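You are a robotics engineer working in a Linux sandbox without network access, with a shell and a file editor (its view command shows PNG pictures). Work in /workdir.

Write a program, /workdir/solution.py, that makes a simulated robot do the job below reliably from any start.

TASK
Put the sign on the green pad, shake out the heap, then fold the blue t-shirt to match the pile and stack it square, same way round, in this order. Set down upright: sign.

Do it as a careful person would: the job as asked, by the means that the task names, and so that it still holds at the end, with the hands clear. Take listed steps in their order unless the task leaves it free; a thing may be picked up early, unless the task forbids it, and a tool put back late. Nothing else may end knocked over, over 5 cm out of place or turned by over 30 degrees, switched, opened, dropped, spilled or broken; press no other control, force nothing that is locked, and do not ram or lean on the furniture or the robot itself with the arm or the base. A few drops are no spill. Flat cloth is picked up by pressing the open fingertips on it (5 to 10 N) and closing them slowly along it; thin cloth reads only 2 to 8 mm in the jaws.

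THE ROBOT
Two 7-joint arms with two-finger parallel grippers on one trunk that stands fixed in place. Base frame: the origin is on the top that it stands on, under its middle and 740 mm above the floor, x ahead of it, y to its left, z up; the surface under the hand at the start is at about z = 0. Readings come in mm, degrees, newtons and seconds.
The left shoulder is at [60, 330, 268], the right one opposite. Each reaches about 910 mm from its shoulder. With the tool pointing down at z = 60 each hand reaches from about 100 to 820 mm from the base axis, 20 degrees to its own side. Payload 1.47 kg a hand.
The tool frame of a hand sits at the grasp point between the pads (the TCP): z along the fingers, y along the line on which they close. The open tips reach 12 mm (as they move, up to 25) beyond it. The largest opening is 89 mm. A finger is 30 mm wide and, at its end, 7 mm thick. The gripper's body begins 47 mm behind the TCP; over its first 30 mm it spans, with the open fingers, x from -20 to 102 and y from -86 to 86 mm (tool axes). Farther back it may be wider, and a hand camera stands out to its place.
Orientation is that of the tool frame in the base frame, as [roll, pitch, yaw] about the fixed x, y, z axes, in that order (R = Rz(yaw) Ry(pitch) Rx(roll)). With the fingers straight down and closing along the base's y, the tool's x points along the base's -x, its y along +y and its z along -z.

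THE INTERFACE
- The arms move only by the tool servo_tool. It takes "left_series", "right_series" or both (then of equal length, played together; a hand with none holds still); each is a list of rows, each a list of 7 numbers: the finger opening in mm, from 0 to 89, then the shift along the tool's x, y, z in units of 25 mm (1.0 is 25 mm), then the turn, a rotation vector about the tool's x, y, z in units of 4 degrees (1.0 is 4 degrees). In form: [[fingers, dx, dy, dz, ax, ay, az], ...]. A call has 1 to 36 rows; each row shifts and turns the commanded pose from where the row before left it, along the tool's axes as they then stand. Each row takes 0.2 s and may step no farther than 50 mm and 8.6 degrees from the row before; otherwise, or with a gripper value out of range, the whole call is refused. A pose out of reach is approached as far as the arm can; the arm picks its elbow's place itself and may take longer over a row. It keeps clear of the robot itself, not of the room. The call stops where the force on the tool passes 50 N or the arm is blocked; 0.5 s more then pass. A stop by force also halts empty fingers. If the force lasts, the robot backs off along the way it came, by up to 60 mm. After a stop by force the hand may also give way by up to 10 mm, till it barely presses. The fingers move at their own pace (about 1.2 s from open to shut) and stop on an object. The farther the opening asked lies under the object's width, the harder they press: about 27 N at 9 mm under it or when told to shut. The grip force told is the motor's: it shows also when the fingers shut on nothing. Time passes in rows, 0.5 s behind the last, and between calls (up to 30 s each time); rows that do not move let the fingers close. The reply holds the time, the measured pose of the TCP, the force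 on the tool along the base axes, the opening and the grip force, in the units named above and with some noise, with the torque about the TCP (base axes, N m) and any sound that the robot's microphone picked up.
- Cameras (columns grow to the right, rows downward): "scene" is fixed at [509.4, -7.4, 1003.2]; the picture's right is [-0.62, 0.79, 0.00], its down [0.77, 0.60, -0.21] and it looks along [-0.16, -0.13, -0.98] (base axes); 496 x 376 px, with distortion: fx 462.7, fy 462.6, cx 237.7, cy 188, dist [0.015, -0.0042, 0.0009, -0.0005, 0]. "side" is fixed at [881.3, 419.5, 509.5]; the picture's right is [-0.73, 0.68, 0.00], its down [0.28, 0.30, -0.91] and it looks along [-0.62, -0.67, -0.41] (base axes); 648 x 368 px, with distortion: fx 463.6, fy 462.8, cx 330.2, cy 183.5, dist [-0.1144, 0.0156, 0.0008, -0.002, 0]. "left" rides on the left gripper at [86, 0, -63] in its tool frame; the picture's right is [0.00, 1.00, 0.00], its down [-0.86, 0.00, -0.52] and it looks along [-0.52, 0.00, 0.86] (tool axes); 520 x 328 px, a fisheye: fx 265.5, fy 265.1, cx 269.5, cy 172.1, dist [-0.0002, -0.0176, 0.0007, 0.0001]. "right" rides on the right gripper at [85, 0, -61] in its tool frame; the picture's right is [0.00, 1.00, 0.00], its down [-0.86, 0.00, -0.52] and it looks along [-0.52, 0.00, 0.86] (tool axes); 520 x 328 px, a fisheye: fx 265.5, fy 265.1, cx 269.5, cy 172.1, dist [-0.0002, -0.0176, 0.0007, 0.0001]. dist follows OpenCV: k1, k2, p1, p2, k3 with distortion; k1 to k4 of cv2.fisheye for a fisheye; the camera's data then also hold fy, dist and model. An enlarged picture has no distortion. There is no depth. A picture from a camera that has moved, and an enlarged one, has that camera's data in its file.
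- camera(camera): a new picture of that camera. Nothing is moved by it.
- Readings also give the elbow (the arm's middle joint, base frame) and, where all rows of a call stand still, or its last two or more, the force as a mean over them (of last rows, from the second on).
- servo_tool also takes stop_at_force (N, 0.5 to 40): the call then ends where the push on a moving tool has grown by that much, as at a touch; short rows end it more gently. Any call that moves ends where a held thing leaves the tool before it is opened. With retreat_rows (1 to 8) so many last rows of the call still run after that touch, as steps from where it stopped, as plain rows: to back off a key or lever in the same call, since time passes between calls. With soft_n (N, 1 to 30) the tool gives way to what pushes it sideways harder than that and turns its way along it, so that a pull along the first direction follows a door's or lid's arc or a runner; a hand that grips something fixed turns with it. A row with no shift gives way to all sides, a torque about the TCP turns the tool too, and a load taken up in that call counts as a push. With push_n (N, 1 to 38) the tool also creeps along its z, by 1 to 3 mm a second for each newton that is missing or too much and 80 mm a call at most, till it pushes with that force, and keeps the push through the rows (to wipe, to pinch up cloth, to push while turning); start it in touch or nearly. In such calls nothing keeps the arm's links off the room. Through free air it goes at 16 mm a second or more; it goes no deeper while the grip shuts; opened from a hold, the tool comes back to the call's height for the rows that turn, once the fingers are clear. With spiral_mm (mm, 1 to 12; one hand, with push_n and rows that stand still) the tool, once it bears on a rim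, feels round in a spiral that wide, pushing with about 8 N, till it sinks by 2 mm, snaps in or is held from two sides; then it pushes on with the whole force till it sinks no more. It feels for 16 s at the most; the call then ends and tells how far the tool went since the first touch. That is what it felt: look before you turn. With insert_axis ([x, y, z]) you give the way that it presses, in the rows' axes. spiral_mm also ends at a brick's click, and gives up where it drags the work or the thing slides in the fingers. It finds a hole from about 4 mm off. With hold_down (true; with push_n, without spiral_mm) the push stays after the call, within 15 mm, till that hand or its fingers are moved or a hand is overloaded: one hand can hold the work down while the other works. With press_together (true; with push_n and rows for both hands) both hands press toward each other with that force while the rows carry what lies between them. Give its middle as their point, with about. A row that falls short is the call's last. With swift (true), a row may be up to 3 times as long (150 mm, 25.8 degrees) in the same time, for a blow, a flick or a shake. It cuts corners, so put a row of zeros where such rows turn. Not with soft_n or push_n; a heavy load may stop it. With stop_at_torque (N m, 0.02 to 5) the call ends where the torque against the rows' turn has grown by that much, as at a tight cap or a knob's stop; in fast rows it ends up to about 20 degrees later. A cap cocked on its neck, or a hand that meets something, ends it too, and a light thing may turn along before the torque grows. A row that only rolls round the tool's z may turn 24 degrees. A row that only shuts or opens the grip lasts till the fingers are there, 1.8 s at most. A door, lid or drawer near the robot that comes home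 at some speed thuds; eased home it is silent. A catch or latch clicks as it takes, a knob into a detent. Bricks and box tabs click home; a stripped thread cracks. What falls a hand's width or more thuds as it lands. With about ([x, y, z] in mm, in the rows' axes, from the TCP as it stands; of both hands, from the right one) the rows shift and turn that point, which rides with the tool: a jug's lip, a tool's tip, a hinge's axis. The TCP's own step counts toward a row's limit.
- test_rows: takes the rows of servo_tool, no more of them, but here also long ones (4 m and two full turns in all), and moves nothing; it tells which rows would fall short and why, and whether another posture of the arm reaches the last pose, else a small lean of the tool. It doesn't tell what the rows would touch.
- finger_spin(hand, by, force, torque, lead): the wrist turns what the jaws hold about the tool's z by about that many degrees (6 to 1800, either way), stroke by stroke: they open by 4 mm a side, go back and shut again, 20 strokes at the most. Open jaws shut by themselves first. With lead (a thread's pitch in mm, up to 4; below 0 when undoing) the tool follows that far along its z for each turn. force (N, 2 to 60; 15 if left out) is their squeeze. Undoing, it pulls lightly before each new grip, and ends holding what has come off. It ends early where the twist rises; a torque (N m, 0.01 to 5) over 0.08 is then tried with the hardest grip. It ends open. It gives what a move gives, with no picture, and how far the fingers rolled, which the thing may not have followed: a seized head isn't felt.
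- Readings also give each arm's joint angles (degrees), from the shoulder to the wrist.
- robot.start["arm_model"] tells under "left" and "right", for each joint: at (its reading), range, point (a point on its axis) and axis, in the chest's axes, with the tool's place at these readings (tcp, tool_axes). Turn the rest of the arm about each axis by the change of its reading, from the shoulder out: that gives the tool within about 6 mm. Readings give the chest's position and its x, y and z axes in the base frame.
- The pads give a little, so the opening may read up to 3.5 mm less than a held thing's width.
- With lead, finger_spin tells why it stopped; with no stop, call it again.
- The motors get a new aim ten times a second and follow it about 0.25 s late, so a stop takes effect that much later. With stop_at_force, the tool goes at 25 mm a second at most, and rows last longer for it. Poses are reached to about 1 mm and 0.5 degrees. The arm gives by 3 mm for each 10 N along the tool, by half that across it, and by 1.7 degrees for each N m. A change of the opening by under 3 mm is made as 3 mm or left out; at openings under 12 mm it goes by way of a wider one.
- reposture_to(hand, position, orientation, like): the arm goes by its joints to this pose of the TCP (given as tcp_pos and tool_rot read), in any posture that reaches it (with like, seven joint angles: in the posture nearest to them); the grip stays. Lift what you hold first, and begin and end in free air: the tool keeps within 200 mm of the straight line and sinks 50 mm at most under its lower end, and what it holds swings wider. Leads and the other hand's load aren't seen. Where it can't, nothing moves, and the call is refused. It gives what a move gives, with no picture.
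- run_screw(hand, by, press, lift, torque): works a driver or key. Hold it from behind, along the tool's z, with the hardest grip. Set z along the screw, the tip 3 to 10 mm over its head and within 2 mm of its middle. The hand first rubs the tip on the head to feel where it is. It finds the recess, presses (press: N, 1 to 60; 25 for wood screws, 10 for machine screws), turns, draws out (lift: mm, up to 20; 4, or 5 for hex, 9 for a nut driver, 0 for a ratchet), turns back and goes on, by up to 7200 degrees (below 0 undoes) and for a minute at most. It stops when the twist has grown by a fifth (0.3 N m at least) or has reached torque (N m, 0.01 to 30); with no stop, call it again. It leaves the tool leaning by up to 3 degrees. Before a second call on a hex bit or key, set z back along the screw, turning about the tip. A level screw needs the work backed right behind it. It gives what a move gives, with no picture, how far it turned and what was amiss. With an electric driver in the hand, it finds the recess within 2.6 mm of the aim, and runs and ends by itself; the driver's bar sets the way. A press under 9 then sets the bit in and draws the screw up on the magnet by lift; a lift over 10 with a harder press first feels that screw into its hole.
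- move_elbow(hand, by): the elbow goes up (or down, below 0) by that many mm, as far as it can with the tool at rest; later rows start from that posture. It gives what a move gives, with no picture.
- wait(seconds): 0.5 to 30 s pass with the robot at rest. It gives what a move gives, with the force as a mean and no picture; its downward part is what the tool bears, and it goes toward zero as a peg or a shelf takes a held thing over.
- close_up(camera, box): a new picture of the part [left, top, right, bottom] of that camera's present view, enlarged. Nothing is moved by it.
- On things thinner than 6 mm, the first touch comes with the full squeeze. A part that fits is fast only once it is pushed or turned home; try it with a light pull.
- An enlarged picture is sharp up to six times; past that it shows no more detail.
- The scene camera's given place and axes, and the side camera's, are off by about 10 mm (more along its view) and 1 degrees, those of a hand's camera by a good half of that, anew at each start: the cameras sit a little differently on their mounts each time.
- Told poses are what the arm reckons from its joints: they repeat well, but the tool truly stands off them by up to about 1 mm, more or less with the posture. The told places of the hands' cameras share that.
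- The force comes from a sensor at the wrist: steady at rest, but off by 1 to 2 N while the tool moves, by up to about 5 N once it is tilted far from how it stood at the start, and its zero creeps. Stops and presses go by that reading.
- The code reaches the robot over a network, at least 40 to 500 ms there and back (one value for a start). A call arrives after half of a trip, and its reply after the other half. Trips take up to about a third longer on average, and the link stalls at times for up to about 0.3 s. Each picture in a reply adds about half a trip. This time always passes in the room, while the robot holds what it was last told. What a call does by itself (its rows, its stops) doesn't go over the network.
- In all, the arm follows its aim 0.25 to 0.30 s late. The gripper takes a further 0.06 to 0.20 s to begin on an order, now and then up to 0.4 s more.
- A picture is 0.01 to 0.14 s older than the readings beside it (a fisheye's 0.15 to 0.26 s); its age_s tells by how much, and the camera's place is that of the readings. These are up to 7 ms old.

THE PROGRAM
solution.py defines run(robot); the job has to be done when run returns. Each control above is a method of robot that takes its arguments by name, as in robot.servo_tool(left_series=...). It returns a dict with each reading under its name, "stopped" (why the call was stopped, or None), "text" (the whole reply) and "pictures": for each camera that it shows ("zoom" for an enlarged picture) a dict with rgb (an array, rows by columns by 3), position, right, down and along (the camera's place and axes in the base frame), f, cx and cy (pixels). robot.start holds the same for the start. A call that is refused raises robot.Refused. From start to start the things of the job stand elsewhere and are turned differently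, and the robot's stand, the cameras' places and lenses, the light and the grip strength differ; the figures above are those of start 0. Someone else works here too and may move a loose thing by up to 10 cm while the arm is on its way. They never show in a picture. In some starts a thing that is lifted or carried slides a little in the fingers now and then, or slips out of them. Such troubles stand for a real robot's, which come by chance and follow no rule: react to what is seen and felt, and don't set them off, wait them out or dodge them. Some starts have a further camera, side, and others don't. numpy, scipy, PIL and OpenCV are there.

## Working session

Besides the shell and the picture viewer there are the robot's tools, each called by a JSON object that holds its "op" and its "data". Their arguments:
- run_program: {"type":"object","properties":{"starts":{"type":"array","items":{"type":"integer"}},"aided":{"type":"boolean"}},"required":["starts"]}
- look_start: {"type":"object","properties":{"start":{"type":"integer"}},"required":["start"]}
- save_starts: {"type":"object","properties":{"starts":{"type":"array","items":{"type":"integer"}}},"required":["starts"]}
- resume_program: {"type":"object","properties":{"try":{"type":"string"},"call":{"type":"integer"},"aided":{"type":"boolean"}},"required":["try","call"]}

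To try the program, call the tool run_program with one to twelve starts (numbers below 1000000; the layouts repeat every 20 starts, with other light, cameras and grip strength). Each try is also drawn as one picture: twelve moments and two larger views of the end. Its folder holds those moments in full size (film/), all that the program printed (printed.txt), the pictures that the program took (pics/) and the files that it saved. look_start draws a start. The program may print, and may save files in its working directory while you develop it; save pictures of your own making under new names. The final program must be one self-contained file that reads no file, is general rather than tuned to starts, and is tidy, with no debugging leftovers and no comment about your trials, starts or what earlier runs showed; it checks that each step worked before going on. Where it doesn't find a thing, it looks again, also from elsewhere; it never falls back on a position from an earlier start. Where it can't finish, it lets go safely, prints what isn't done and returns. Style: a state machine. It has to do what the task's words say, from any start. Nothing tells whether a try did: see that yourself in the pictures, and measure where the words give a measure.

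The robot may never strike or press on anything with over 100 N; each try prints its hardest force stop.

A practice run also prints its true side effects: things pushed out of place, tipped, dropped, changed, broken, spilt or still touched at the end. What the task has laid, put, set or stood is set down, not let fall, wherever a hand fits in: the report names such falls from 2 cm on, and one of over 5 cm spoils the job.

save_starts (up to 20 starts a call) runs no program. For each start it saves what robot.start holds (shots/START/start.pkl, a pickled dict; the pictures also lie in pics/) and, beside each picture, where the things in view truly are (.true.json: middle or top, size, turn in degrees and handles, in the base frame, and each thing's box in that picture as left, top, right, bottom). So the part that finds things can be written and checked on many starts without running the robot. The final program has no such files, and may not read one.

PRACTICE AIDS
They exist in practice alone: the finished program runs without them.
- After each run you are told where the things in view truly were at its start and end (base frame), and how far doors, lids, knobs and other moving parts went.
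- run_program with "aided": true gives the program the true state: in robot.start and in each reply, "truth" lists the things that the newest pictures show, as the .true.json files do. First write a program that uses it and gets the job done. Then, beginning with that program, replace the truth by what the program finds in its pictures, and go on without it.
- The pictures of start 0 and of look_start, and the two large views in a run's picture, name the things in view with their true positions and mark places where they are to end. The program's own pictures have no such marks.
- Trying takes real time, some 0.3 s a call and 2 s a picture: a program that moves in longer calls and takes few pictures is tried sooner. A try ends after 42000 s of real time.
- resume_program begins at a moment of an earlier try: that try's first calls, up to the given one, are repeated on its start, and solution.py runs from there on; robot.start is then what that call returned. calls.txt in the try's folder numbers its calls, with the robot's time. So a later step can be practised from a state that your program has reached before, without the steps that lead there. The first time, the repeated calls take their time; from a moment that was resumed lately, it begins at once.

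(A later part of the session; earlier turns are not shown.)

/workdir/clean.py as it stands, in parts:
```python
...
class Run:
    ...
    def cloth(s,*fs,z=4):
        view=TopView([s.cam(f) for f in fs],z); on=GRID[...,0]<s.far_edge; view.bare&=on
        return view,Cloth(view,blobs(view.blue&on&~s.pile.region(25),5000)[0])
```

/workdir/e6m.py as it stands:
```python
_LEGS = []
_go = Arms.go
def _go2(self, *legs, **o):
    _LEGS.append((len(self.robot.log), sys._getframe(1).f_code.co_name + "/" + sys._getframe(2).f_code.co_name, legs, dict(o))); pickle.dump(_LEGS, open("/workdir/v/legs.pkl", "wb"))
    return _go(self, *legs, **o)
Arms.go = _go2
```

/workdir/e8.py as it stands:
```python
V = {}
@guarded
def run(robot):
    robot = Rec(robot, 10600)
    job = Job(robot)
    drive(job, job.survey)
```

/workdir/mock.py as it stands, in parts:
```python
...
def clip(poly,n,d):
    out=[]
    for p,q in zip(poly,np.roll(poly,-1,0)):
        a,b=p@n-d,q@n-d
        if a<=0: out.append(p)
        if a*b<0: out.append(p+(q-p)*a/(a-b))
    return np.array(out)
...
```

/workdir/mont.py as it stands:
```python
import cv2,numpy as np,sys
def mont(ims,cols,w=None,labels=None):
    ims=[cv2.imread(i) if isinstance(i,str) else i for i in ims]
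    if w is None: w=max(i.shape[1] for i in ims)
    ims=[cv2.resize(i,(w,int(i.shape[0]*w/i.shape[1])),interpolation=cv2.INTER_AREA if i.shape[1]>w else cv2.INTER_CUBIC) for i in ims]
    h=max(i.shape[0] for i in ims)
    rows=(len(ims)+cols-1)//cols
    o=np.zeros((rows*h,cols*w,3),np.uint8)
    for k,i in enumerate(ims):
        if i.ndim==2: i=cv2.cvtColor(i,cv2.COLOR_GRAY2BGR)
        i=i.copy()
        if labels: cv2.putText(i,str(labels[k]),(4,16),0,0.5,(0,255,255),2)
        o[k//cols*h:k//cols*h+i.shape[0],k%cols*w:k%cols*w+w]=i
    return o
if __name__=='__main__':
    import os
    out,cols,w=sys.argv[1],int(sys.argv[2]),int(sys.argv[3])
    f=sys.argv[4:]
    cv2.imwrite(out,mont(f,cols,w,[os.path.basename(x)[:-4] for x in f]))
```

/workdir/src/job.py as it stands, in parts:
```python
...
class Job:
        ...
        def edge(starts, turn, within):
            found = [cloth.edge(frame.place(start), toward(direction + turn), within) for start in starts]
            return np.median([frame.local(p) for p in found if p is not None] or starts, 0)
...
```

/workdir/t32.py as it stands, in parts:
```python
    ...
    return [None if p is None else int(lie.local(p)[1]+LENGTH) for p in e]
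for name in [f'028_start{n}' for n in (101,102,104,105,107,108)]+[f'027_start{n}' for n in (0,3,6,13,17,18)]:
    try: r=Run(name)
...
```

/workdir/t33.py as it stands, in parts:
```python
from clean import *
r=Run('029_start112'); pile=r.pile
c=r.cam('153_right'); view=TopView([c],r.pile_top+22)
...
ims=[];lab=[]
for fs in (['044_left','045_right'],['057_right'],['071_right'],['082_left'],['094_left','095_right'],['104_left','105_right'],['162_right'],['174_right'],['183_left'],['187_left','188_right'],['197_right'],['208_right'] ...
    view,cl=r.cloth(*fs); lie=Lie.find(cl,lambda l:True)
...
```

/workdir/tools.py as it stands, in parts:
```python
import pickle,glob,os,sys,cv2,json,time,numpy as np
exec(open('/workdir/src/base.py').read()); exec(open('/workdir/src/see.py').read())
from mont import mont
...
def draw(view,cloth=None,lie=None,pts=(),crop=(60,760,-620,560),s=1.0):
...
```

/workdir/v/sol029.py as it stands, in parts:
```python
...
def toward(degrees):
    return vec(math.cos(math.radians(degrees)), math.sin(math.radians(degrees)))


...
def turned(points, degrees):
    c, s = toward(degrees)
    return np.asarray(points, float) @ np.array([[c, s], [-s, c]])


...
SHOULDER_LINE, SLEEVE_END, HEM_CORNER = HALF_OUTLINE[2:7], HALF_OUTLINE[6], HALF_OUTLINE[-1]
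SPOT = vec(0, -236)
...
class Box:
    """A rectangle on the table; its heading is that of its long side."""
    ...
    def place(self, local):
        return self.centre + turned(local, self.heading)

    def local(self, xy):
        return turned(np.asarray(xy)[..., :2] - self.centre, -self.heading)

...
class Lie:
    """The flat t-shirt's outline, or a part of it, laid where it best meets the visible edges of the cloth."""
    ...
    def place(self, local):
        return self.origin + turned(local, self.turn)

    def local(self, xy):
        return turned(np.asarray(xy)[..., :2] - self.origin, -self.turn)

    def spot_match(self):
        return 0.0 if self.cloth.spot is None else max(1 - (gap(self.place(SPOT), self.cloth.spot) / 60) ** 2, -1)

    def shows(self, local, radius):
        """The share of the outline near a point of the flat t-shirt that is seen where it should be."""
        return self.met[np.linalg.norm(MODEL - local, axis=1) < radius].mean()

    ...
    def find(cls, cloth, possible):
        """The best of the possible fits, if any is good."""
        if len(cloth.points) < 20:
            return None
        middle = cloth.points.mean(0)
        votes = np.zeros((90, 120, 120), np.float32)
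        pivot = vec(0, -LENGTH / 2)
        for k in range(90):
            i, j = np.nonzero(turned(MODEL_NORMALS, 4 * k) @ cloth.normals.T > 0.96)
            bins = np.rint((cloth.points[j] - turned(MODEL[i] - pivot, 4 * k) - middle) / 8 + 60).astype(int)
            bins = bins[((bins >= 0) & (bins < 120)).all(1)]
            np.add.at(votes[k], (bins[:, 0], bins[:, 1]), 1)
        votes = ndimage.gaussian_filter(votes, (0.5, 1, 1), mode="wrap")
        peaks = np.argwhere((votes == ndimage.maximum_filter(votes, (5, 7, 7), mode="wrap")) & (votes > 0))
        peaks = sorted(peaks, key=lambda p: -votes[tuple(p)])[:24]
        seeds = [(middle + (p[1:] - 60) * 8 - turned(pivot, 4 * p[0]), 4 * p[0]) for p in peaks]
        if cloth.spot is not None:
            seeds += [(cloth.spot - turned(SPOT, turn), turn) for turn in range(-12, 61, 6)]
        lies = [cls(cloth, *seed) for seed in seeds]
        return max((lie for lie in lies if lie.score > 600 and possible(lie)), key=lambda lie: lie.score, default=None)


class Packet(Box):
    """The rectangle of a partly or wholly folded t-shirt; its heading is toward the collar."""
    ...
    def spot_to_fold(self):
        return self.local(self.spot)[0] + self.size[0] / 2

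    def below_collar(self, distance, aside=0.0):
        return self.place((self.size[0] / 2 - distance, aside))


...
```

View /workdir/v/a.jpg

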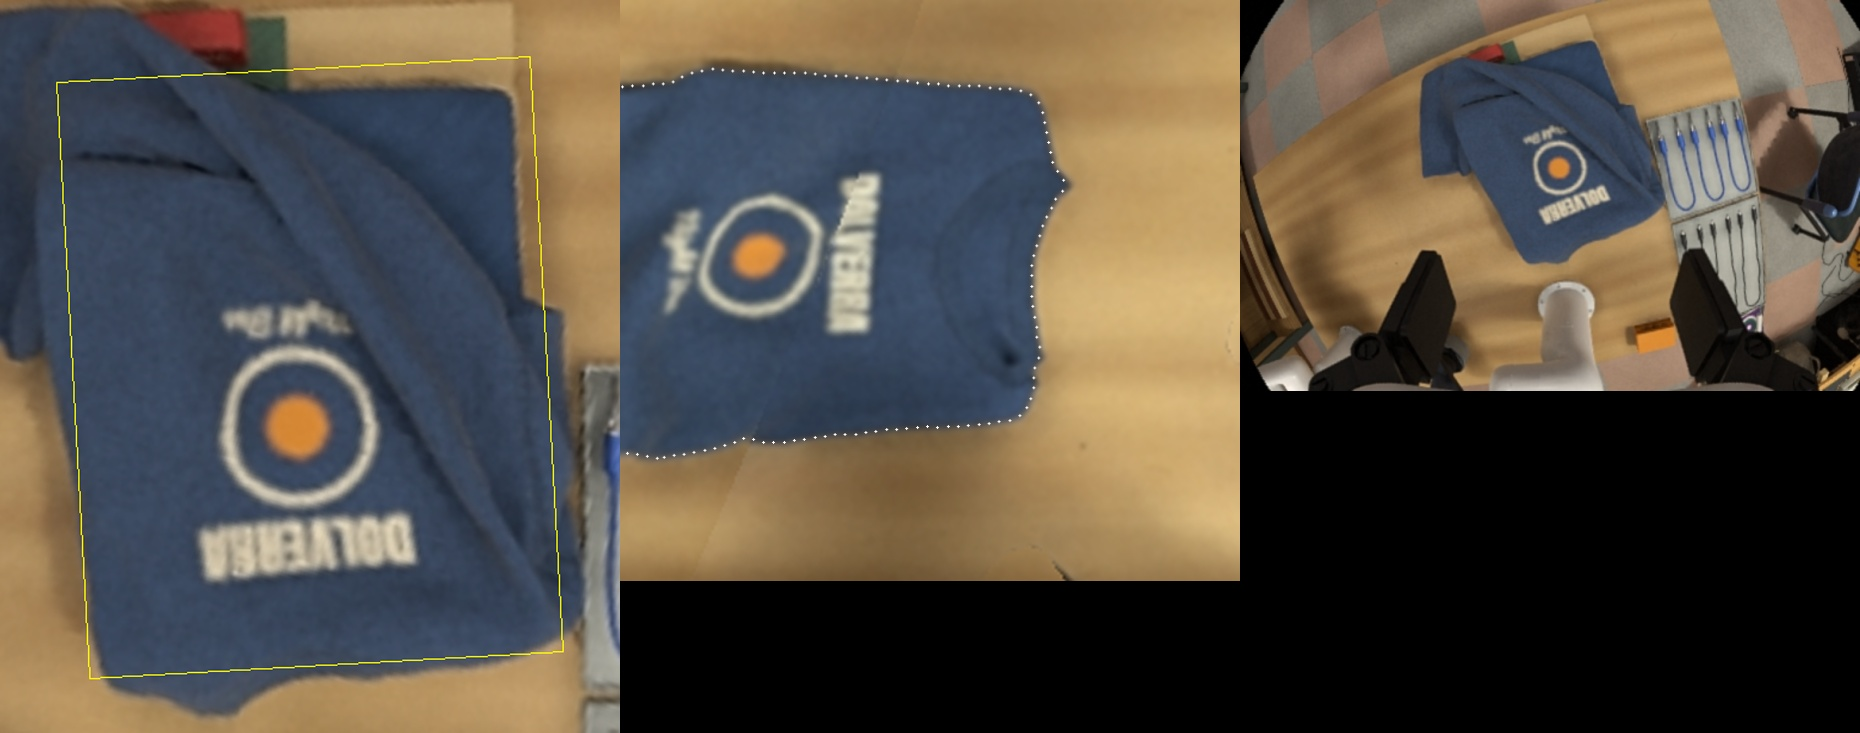

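View /workdir/v/b.jpg

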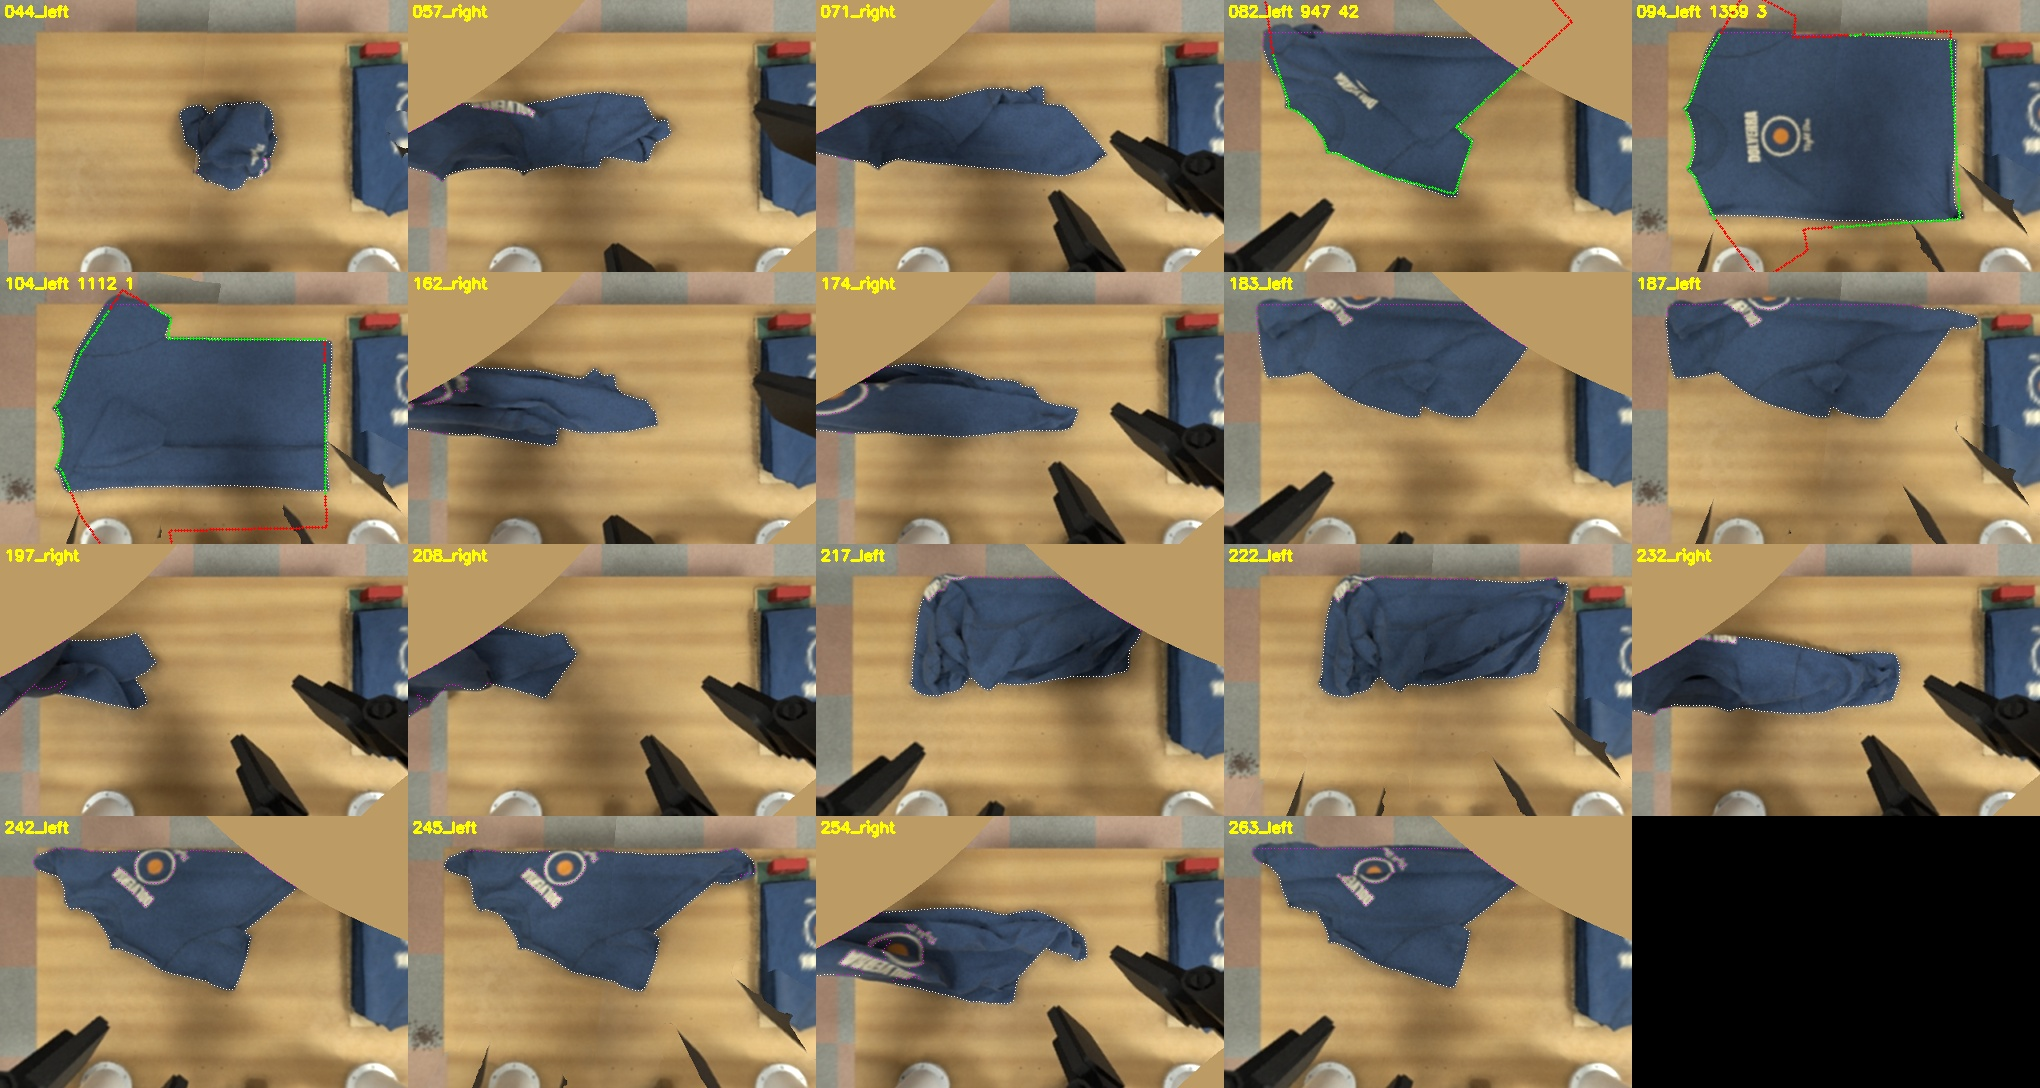

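```bash
cd /workdir; cat > t34.py <<'E'
from clean import *
import tools
ims=[];lab=[]
for name in [f'029_start{n}' for n in (112,109,110,111,114,115)]+[f'028_start{n}' for n in (101,102,105,107,108)]:
    r=Run(name)
    pairs=[(a,b) for a,b in zip(r.files,r.files[1:]) if a.endswith('left') and b.endswith('right') and int(b[:3])==int(a[:3])+1 and int(a[:3])>60]
    if '112' in name: pairs=[p for p in pairs if int(p[0][:3])<140]
    s1,s2,hm,tp=pairs[-4:]
    v1,c1=r.cloth(*s1,z=10); p1=Packet(c1,90.)
    v2,c2=r.cloth(*s2,z=10); p2=Packet(c2,90.)
    v4,c4=r.cloth(*tp,z=10); t=Packet(c4,-90.)
    W=[]
    for d in (70,110,136,170,220,280,340):
        e=[c4.edge(t.below_collar(d,s*132),s*toward(t.heading+90)) for s in (1,-1)]
        W.append('%d/%d'%tuple(abs(t.local(x)[1]) for x in e))
    print(name[-3:],'strip',p1.size.round(),'packet',t.size.round(),round(t.heading),'exc',round(t.excess),'s2f',round(t.spot_to_fold()),'W',' '.join(W))
    if name[-3:] in('112','109'):
        v3,c3=r.cloth(*hm,z=6)
        ims+=[draw(v1,None,crop=(130,580,-330,520),s=1.2),draw(v2,None,crop=(130,580,-430,420),s=1.2),draw(v3,None,crop=(130,580,-330,520),s=1.2),draw(v4,None,crop=(130,580,-330,520),s=1.2)]
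cv2.imwrite('v/a.jpg',np.clip(mont(ims,4,None)*1.35,0,255).astype(np.uint8))
r=Run('029_start112')
for fs in (['183_left'],['242_left'],['245_left','246_right'],['263_left'],['082_left']):
    view,cl=r.cloth(*fs)
    seeds=[(cl.spot-turned(SPOT,t),t) for t in range(-12,80,6)] if cl.spot is not None else []
    tools.say=lambda *a:print('   ',fs,*a); Lie.find(cl,lambda l:True); tools.say=say
    for l in sorted([Lie(cl,*s) for s in seeds],key=lambda l:-l.score)[:2]: print(fs,round(l.score),round(l.turn),round(l.stray),round(l.spot_match(),2),round(l.shows((-198,-60),70),2),l.met.sum())
E
python3 t34.py
```

```text
112 strip [681. 266.] packet [388. 278.] -87 exc 11 s2f 148 W 126/135 130/135 134/136 138/138 142/141 148/144 139/146
109 strip [670. 264.] packet [376. 269.] -96 exc 18 s2f 145 W 134/133 136/138 137/153 135/147 131/132 133/134 133/134
110 strip [673. 268.] packet [378. 274.] -90 exc 8 s2f 143 W 136/135 135/134 138/144 136/141 137/136 138/141 137/136
111 strip [675. 264.] packet [377. 267.] -91 exc 4 s2f 146 W 132/131 133/134 134/133 134/133 132/132 133/135 133/133
114 strip [670. 262.] packet [373. 271.] -87 exc 5 s2f 149 W 132/127 136/139 135/136 133/132 135/134 138/140 140/135
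115 strip [672. 265.] packet [374. 263.] -89 exc 13 s2f 139 W 134/124 129/129 128/144 130/134 130/133 133/132 133/129
101 strip [674. 262.] packet [376. 268.] -89 exc 3 s2f 146 W 130/129 133/132 134/135 135/134 134/137 133/136 135/132
102 strip [677. 267.] packet [378. 270.] -89 exc 5 s2f 143 W 132/131 135/132 135/134 132/135 134/134 135/138 136/134
105 strip [675. 264.] packet [379. 271.] -88 exc 2 s2f 148 W 134/132 135/134 133/135 135/136 132/136 135/135 135/131
107 strip [675. 262.] packet [382. 274.] -94 exc 11 s2f 152 W 134/132 135/136 135/144 138/144 136/135 139/139 139/134
108 strip [670. 262.] packet [378. 266.] -89 exc 5 s2f 144 W 129/127 129/129 132/134 132/131 132/132 134/138 137/133
    ['183_left']    best score 383
    ['242_left']    best score 538
    ['245_left', '246_right']    best score 536
    ['263_left']    best score 579
    ['082_left']    best score 947
```

View /workdir/v/a.jpg

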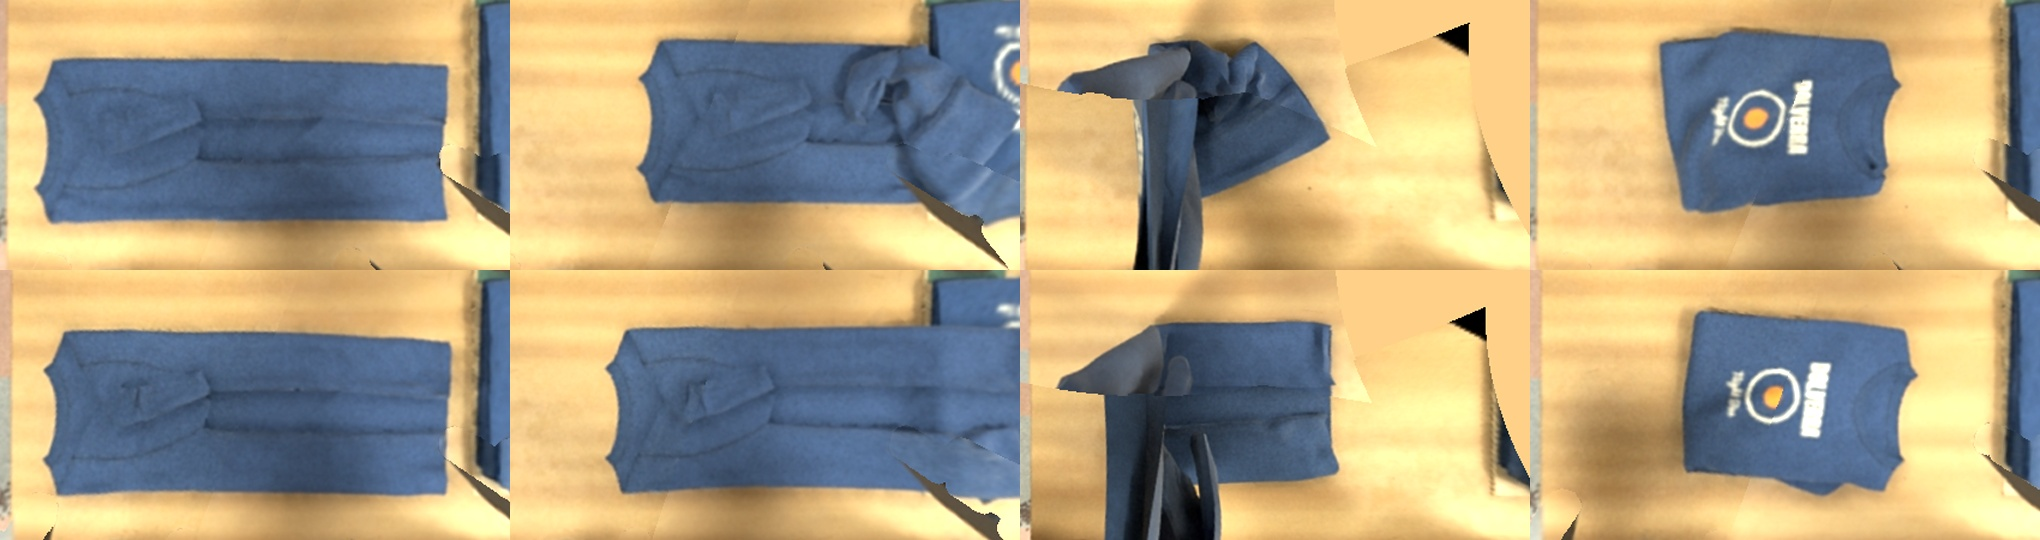

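```bash
cd /workdir; d=runs/029_start112; python3 mont.py v/a.jpg 3 660 $d/pics/122_left.png $d/pics/123_right.png $d/pics/129_right.png runs/029_start109/pics/11[67]_*.png $d/pics/135_right.png 2>&1 | tail -1; ls runs/029_start109/pics | grep png | tail -11 | tr '\n' ' '; sed -n 88,97p $d/calls.txt; cat $d/printed.txt; ls $d/film
```

```text
102_right.png 110_left.png 111_right.png 116_left.png 117_right.png 122_left.png 123_right.png 126_right.png 141_right.png 144_right.png 146_right.png 88 205.4 s camera
89 205.7 s camera
90 209.4 s servo_tool
91 212.5 s servo_tool
92 215.8 s servo_tool
93 218.9 s servo_tool
94 221.6 s servo_tool
95 221.8 s camera
96 222.1 s camera
97 225.2 s servo_tool
Not done: shake out the heap; fold the t-shirt; stack it on the pile
00_0s.png
01_25s.png
02_52s.png
03_86s.png
04_112s.png
05_145s.png
06_193s.png
07_244s.png
08_309s.png
09_409s.png
10_507s.png
11_610s.png
```

View /workdir/v/a.jpg

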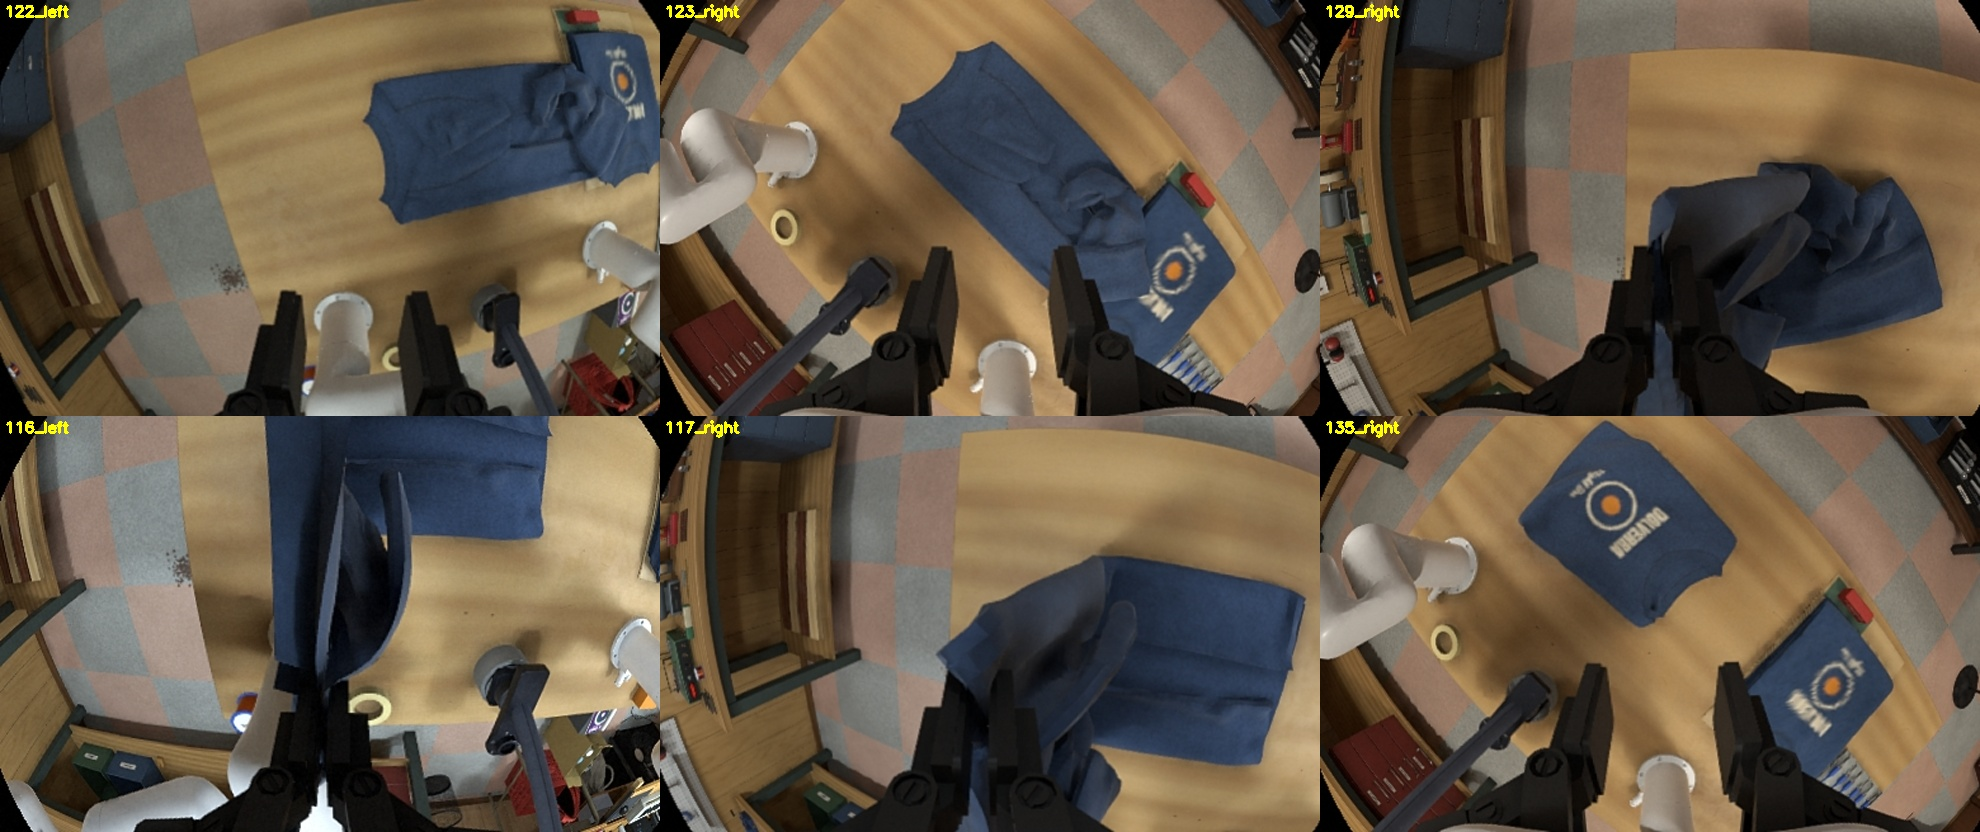

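```bash
cd /workdir; ./mk.sh e8.py e6m.py; timeout 100 python3 mock.py 13 | tail -2 | head -1; cat > legs.py <<'E'
import pickle,numpy as np,sys
def short(x):
    if isinstance(x,dict): return '{'+' '.join(f'{k[0] if k in("left","right") else k}:{short(v)}' for k,v in x.items())+'}'
    if isinstance(x,np.ndarray): return ','.join(str(int(round(a))) for a in x)
    if isinstance(x,(list,tuple)): return '['+' | '.join(short(a) for a in x)+']'
    return str(round(x,1)) if isinstance(x,float) else str(x)
for l in pickle.load(open('v/legs.pkl','rb')):
    if any(k in short(l)[:50] for k in sys.argv[1:]): print('  ',short(l)[:520])
E
python3 legs.py pull_strip; cp v/sol029.py solution.py
cat > t35.py <<'E'
from clean import *
import tools,re
src=open('src/see.py').read()
ims=[];lab=[]
r=Run('029_start112')
exec(re.search(r'class Lie:.*?(?=\nclass Packet)',src,re.S).group(0).replace('lie.score > 600','lie.score > 300'),globals())
for fs in (['183_left'],['217_left'],['242_left'],['245_left','246_right'],['263_left'],['082_left']):
    view,cl=r.cloth(*fs); l=Lie.find(cl,lambda l:True)
    if l: print(fs,round(l.score),round(l.turn),round(l.stray),round(l.shows((-198,-60),70),2),l.place(HEM_CORNER*[-1,1]).round(),l.face_up)
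    ims.append(draw(view,cl,l,crop=(160,800,-320,600),s=1.3)); lab.append(fs[0])
cv2.imwrite('v/a.jpg',mont(ims,3,None,lab))
E
python3 t35.py
```

```text
All done.
   [78 | pinch/pull_strip | [{l:442,-220,108,-11,0,0 r:249,-219,108,-1,0,0 grip:{l:40 r:40} step:100} | {rows:1} | {l:442,-220,26,-11,0,0 r:249,-219,26,-1,0,0 step:42} | {l:442,-220,8,-11,0,0 r:249,-219,8,-1,0,0 step:9.5}] | {}]
   [79 | pinch/pull_strip | [{grip:{l:40 r:40}} | {grip:{l:40 r:40}} | {grip:{l:20.0 r:20.0}} | {grip:{l:0 r:0}}] | {push_n:6}]
   [80 | carry/pull_strip | [{l:444,-221,60,-11,0,0 r:247,-218,60,-1,0,0} | {l:446,-250,106,-11,2,-3 r:249,-246,106,-1,0,0} | {l:454,-373,106,-11,14,-24 r:257,-369,106,-1,0,0} | {l:455,-392,74,-11,15,-28 r:258,-388,74,-1,0,0}] | {step:35}]
   [81 | let_go/pull_strip | [{grip:{l:36 r:36} rows:3} | {l:455,-395,74,-11,15,-28 r:258,-391,74,-1,0,0 step:22} | {l:454,-422,74,-11,15,-28 r:257,-418,74,-1,0,0 step:22} | {l:454,-422,164,-11,20,-37 r:257,-418,164,-1,0,0}] | {}]
['183_left'] 383 -20 0 0.83 [304. -54.] False
['217_left'] 408 -172 136 0.0 [823. 399.] False
['242_left'] 538 39 4284 1.0 [ 720. -294.] False
['245_left', '246_right'] 536 35 6724 1.0 [ 680. -321.] False
['263_left'] 579 36 5892 1.0 [ 694. -306.] False
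['082_left'] 947 42 284 1.0 [ 684. -270.] True
```

View /workdir/v/a.jpg

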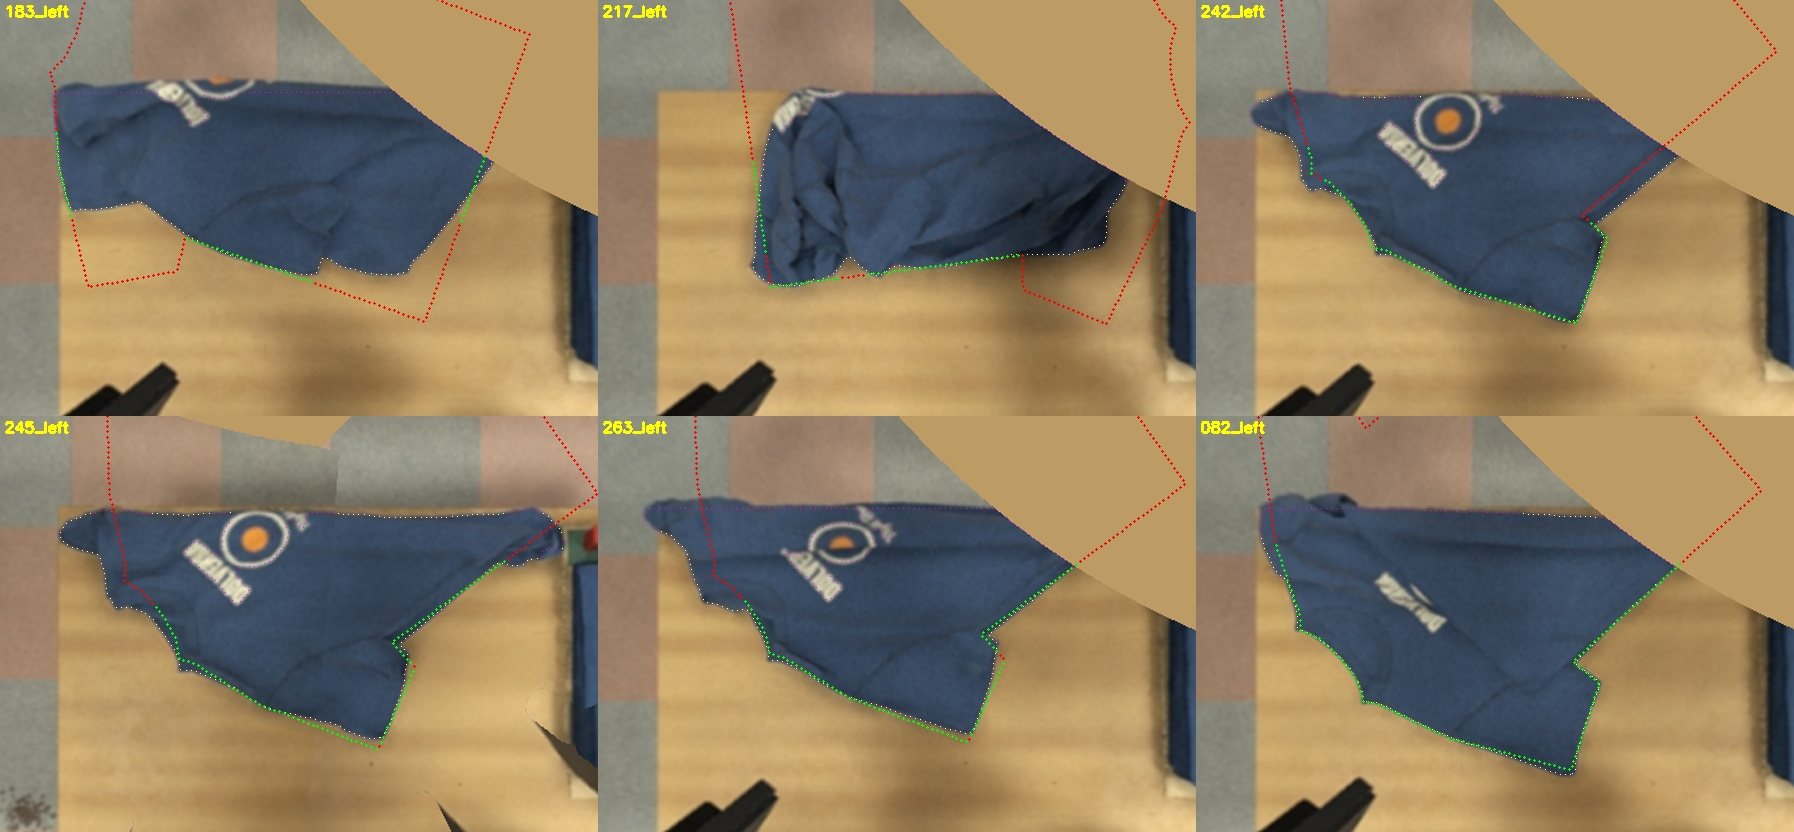

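```bash
cd /workdir; cat > t36.py <<'E'
from clean import *
for name in [f'029_start{n}' for n in (112,109,110,111,114,115)]+[f'028_start{n}' for n in (101,102,105,107,108)]+[f'027_start{n}' for n in (0,3,6,13,17,18)]:
    r=Run(name)
    pairs=[(a,b) for a,b in zip(r.files,r.files[1:]) if a.endswith('left') and b.endswith('right') and int(b[:3])==int(a[:3])+1 and 60<int(a[:3])<140]
    s1,s2,hm,tp=pairs[2:6]
    v2,c2=r.cloth(*s2,z=10); p=Packet(c2,90.); up=toward(p.heading); start=p.below_collar(50); far=start+up*(325-start[1])/up[1]
    v,cloth=r.cloth(*hm,z=6); frame=Box(far-365*up,(0,0),p.heading)
    def edges(starts,turn,within):
        found=[cloth.edge(frame.place(s),toward(p.heading+turn),within) for s in starts]
        return np.array([frame.local(q) for q in found if q is not None]).reshape(-1,2)
    h=edges([(0,a) for a in range(-90,91,30)],180,110)[:,0]; hem=np.median(h)
    S=[edges([(hem+k,s*132) for k in (25,45,65,85)],s*90,50)[:,1] for s in (1,-1)]
    print(name,p.size.round(),h.round().astype(int).tolist(),'ptp',round(np.ptp(h)),[x.round().astype(int).tolist() for x in S])
E
python3 t36.py; sed -n 1,200p mock.py | grep -n "take_shoulder\|take_end\|draw_out\|state" | head -20; cat e8.py | head -20; cat e6m.py | head
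```

```text
029_start112 [449. 266.] [98, 76, 55, 48, 99] ptp 51 [[89], [-89, -110, -126]]
029_start109 [507. 266.] [41, 41, 41, 41, 42, 42, 32] ptp 10 [[115, 119, 121, 120], [-142, -144, -144, -143]]
029_start110 [505. 269.] [46, 45, 45, 45, 44, 43, 37] ptp 9 [[119, 120, 122, 124], [-138, -141, -141, -143]]
029_start111 [505. 266.] [45, 43, 44, 43, 42, 40, 37] ptp 8 [[111, 114, 115, 116], [-148, -148, -148, -149]]
029_start114 [511. 264.] [47, 45, 50, 49, 48, 46, 44] ptp 6 [[122, 122, 121, 122], [-137, -140, -140, -141]]
029_start115 [496. 267.] [33, 34, 31, 39, 40, 41, 38] ptp 10 [[132, 133, 135, 134], [-130, -130, -131, -131]]
028_start101 [450. 266.] [46, 45, 47, 47, 46, 44, 39] ptp 8 [[104, 106, 107, 109], [-140, -143, -144, -144]]
028_start102 [510. 267.] [40, 37, 38, 45, 44, 43, 42] ptp 8 [[119, 121, 122, 121], [-142, -140, -141, -142]]
028_start105 [509. 267.] [35, 35, 31, 35, 36, 34, 30] ptp 6 [[126, 128, 129, 130], [-128, -129, -131, -131]]
028_start107 [503. 267.] [44, 42, 43, 43, 44, 43, 35] ptp 9 [[113, 115, 117, 116], [-142, -144, -147, -147]]
028_start108 [497. 264.] [30, 33, 34, 35, 36, 36, 37] ptp 7 [[126, 125, 126, 126], [-135, -136, -137, -135]]
027_start0 [496. 263.] [36, 35, 34, 33, 32, 31, 30] ptp 6 [[132, 132, 133, 132], [-123, -127, -128, -127]]
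027_start3 [506. 268.] [41, 39, 39, 39, 38, 34, 34] ptp 7 [[125, 125, 125, 125], [-134, -136, -138, -138]]
027_start6 [514. 265.] [22, 24, 26, 27, 31, 31, 25] ptp 9 [[135, 136, 136, 136], [-134, -133, -133, -133]]
027_start13 [499. 264.] [33, 34, 34, 33, 32, 35, 34] ptp 3 [[124, 125, 126, 126], [-133, -132, -132, -131]]
027_start17 [506. 264.] [50, 53, 48, 53, 52, 54, 53] ptp 6 [[126, 128, 129, 130], [-131, -132, -132, -133]]
027_start18 [499. 268.] [41, 41, 41, 41, 42, 40, 36] ptp 6 [[124, 126, 124, 124], [-137, -137, -137, -137]]
V = {}
@guarded
def run(robot):
    robot = Rec(robot, 10600)
    job = Job(robot)
    drive(job, job.survey)
_LEGS = []
_go = Arms.go
def _go2(self, *legs, **o):
    _LEGS.append((len(self.robot.log), sys._getframe(1).f_code.co_name + "/" + sys._getframe(2).f_code.co_name, legs, dict(o))); pickle.dump(_LEGS, open("/workdir/v/legs.pkl", "wb"))
    return _go(self, *legs, **o)
Arms.go = _go2
```

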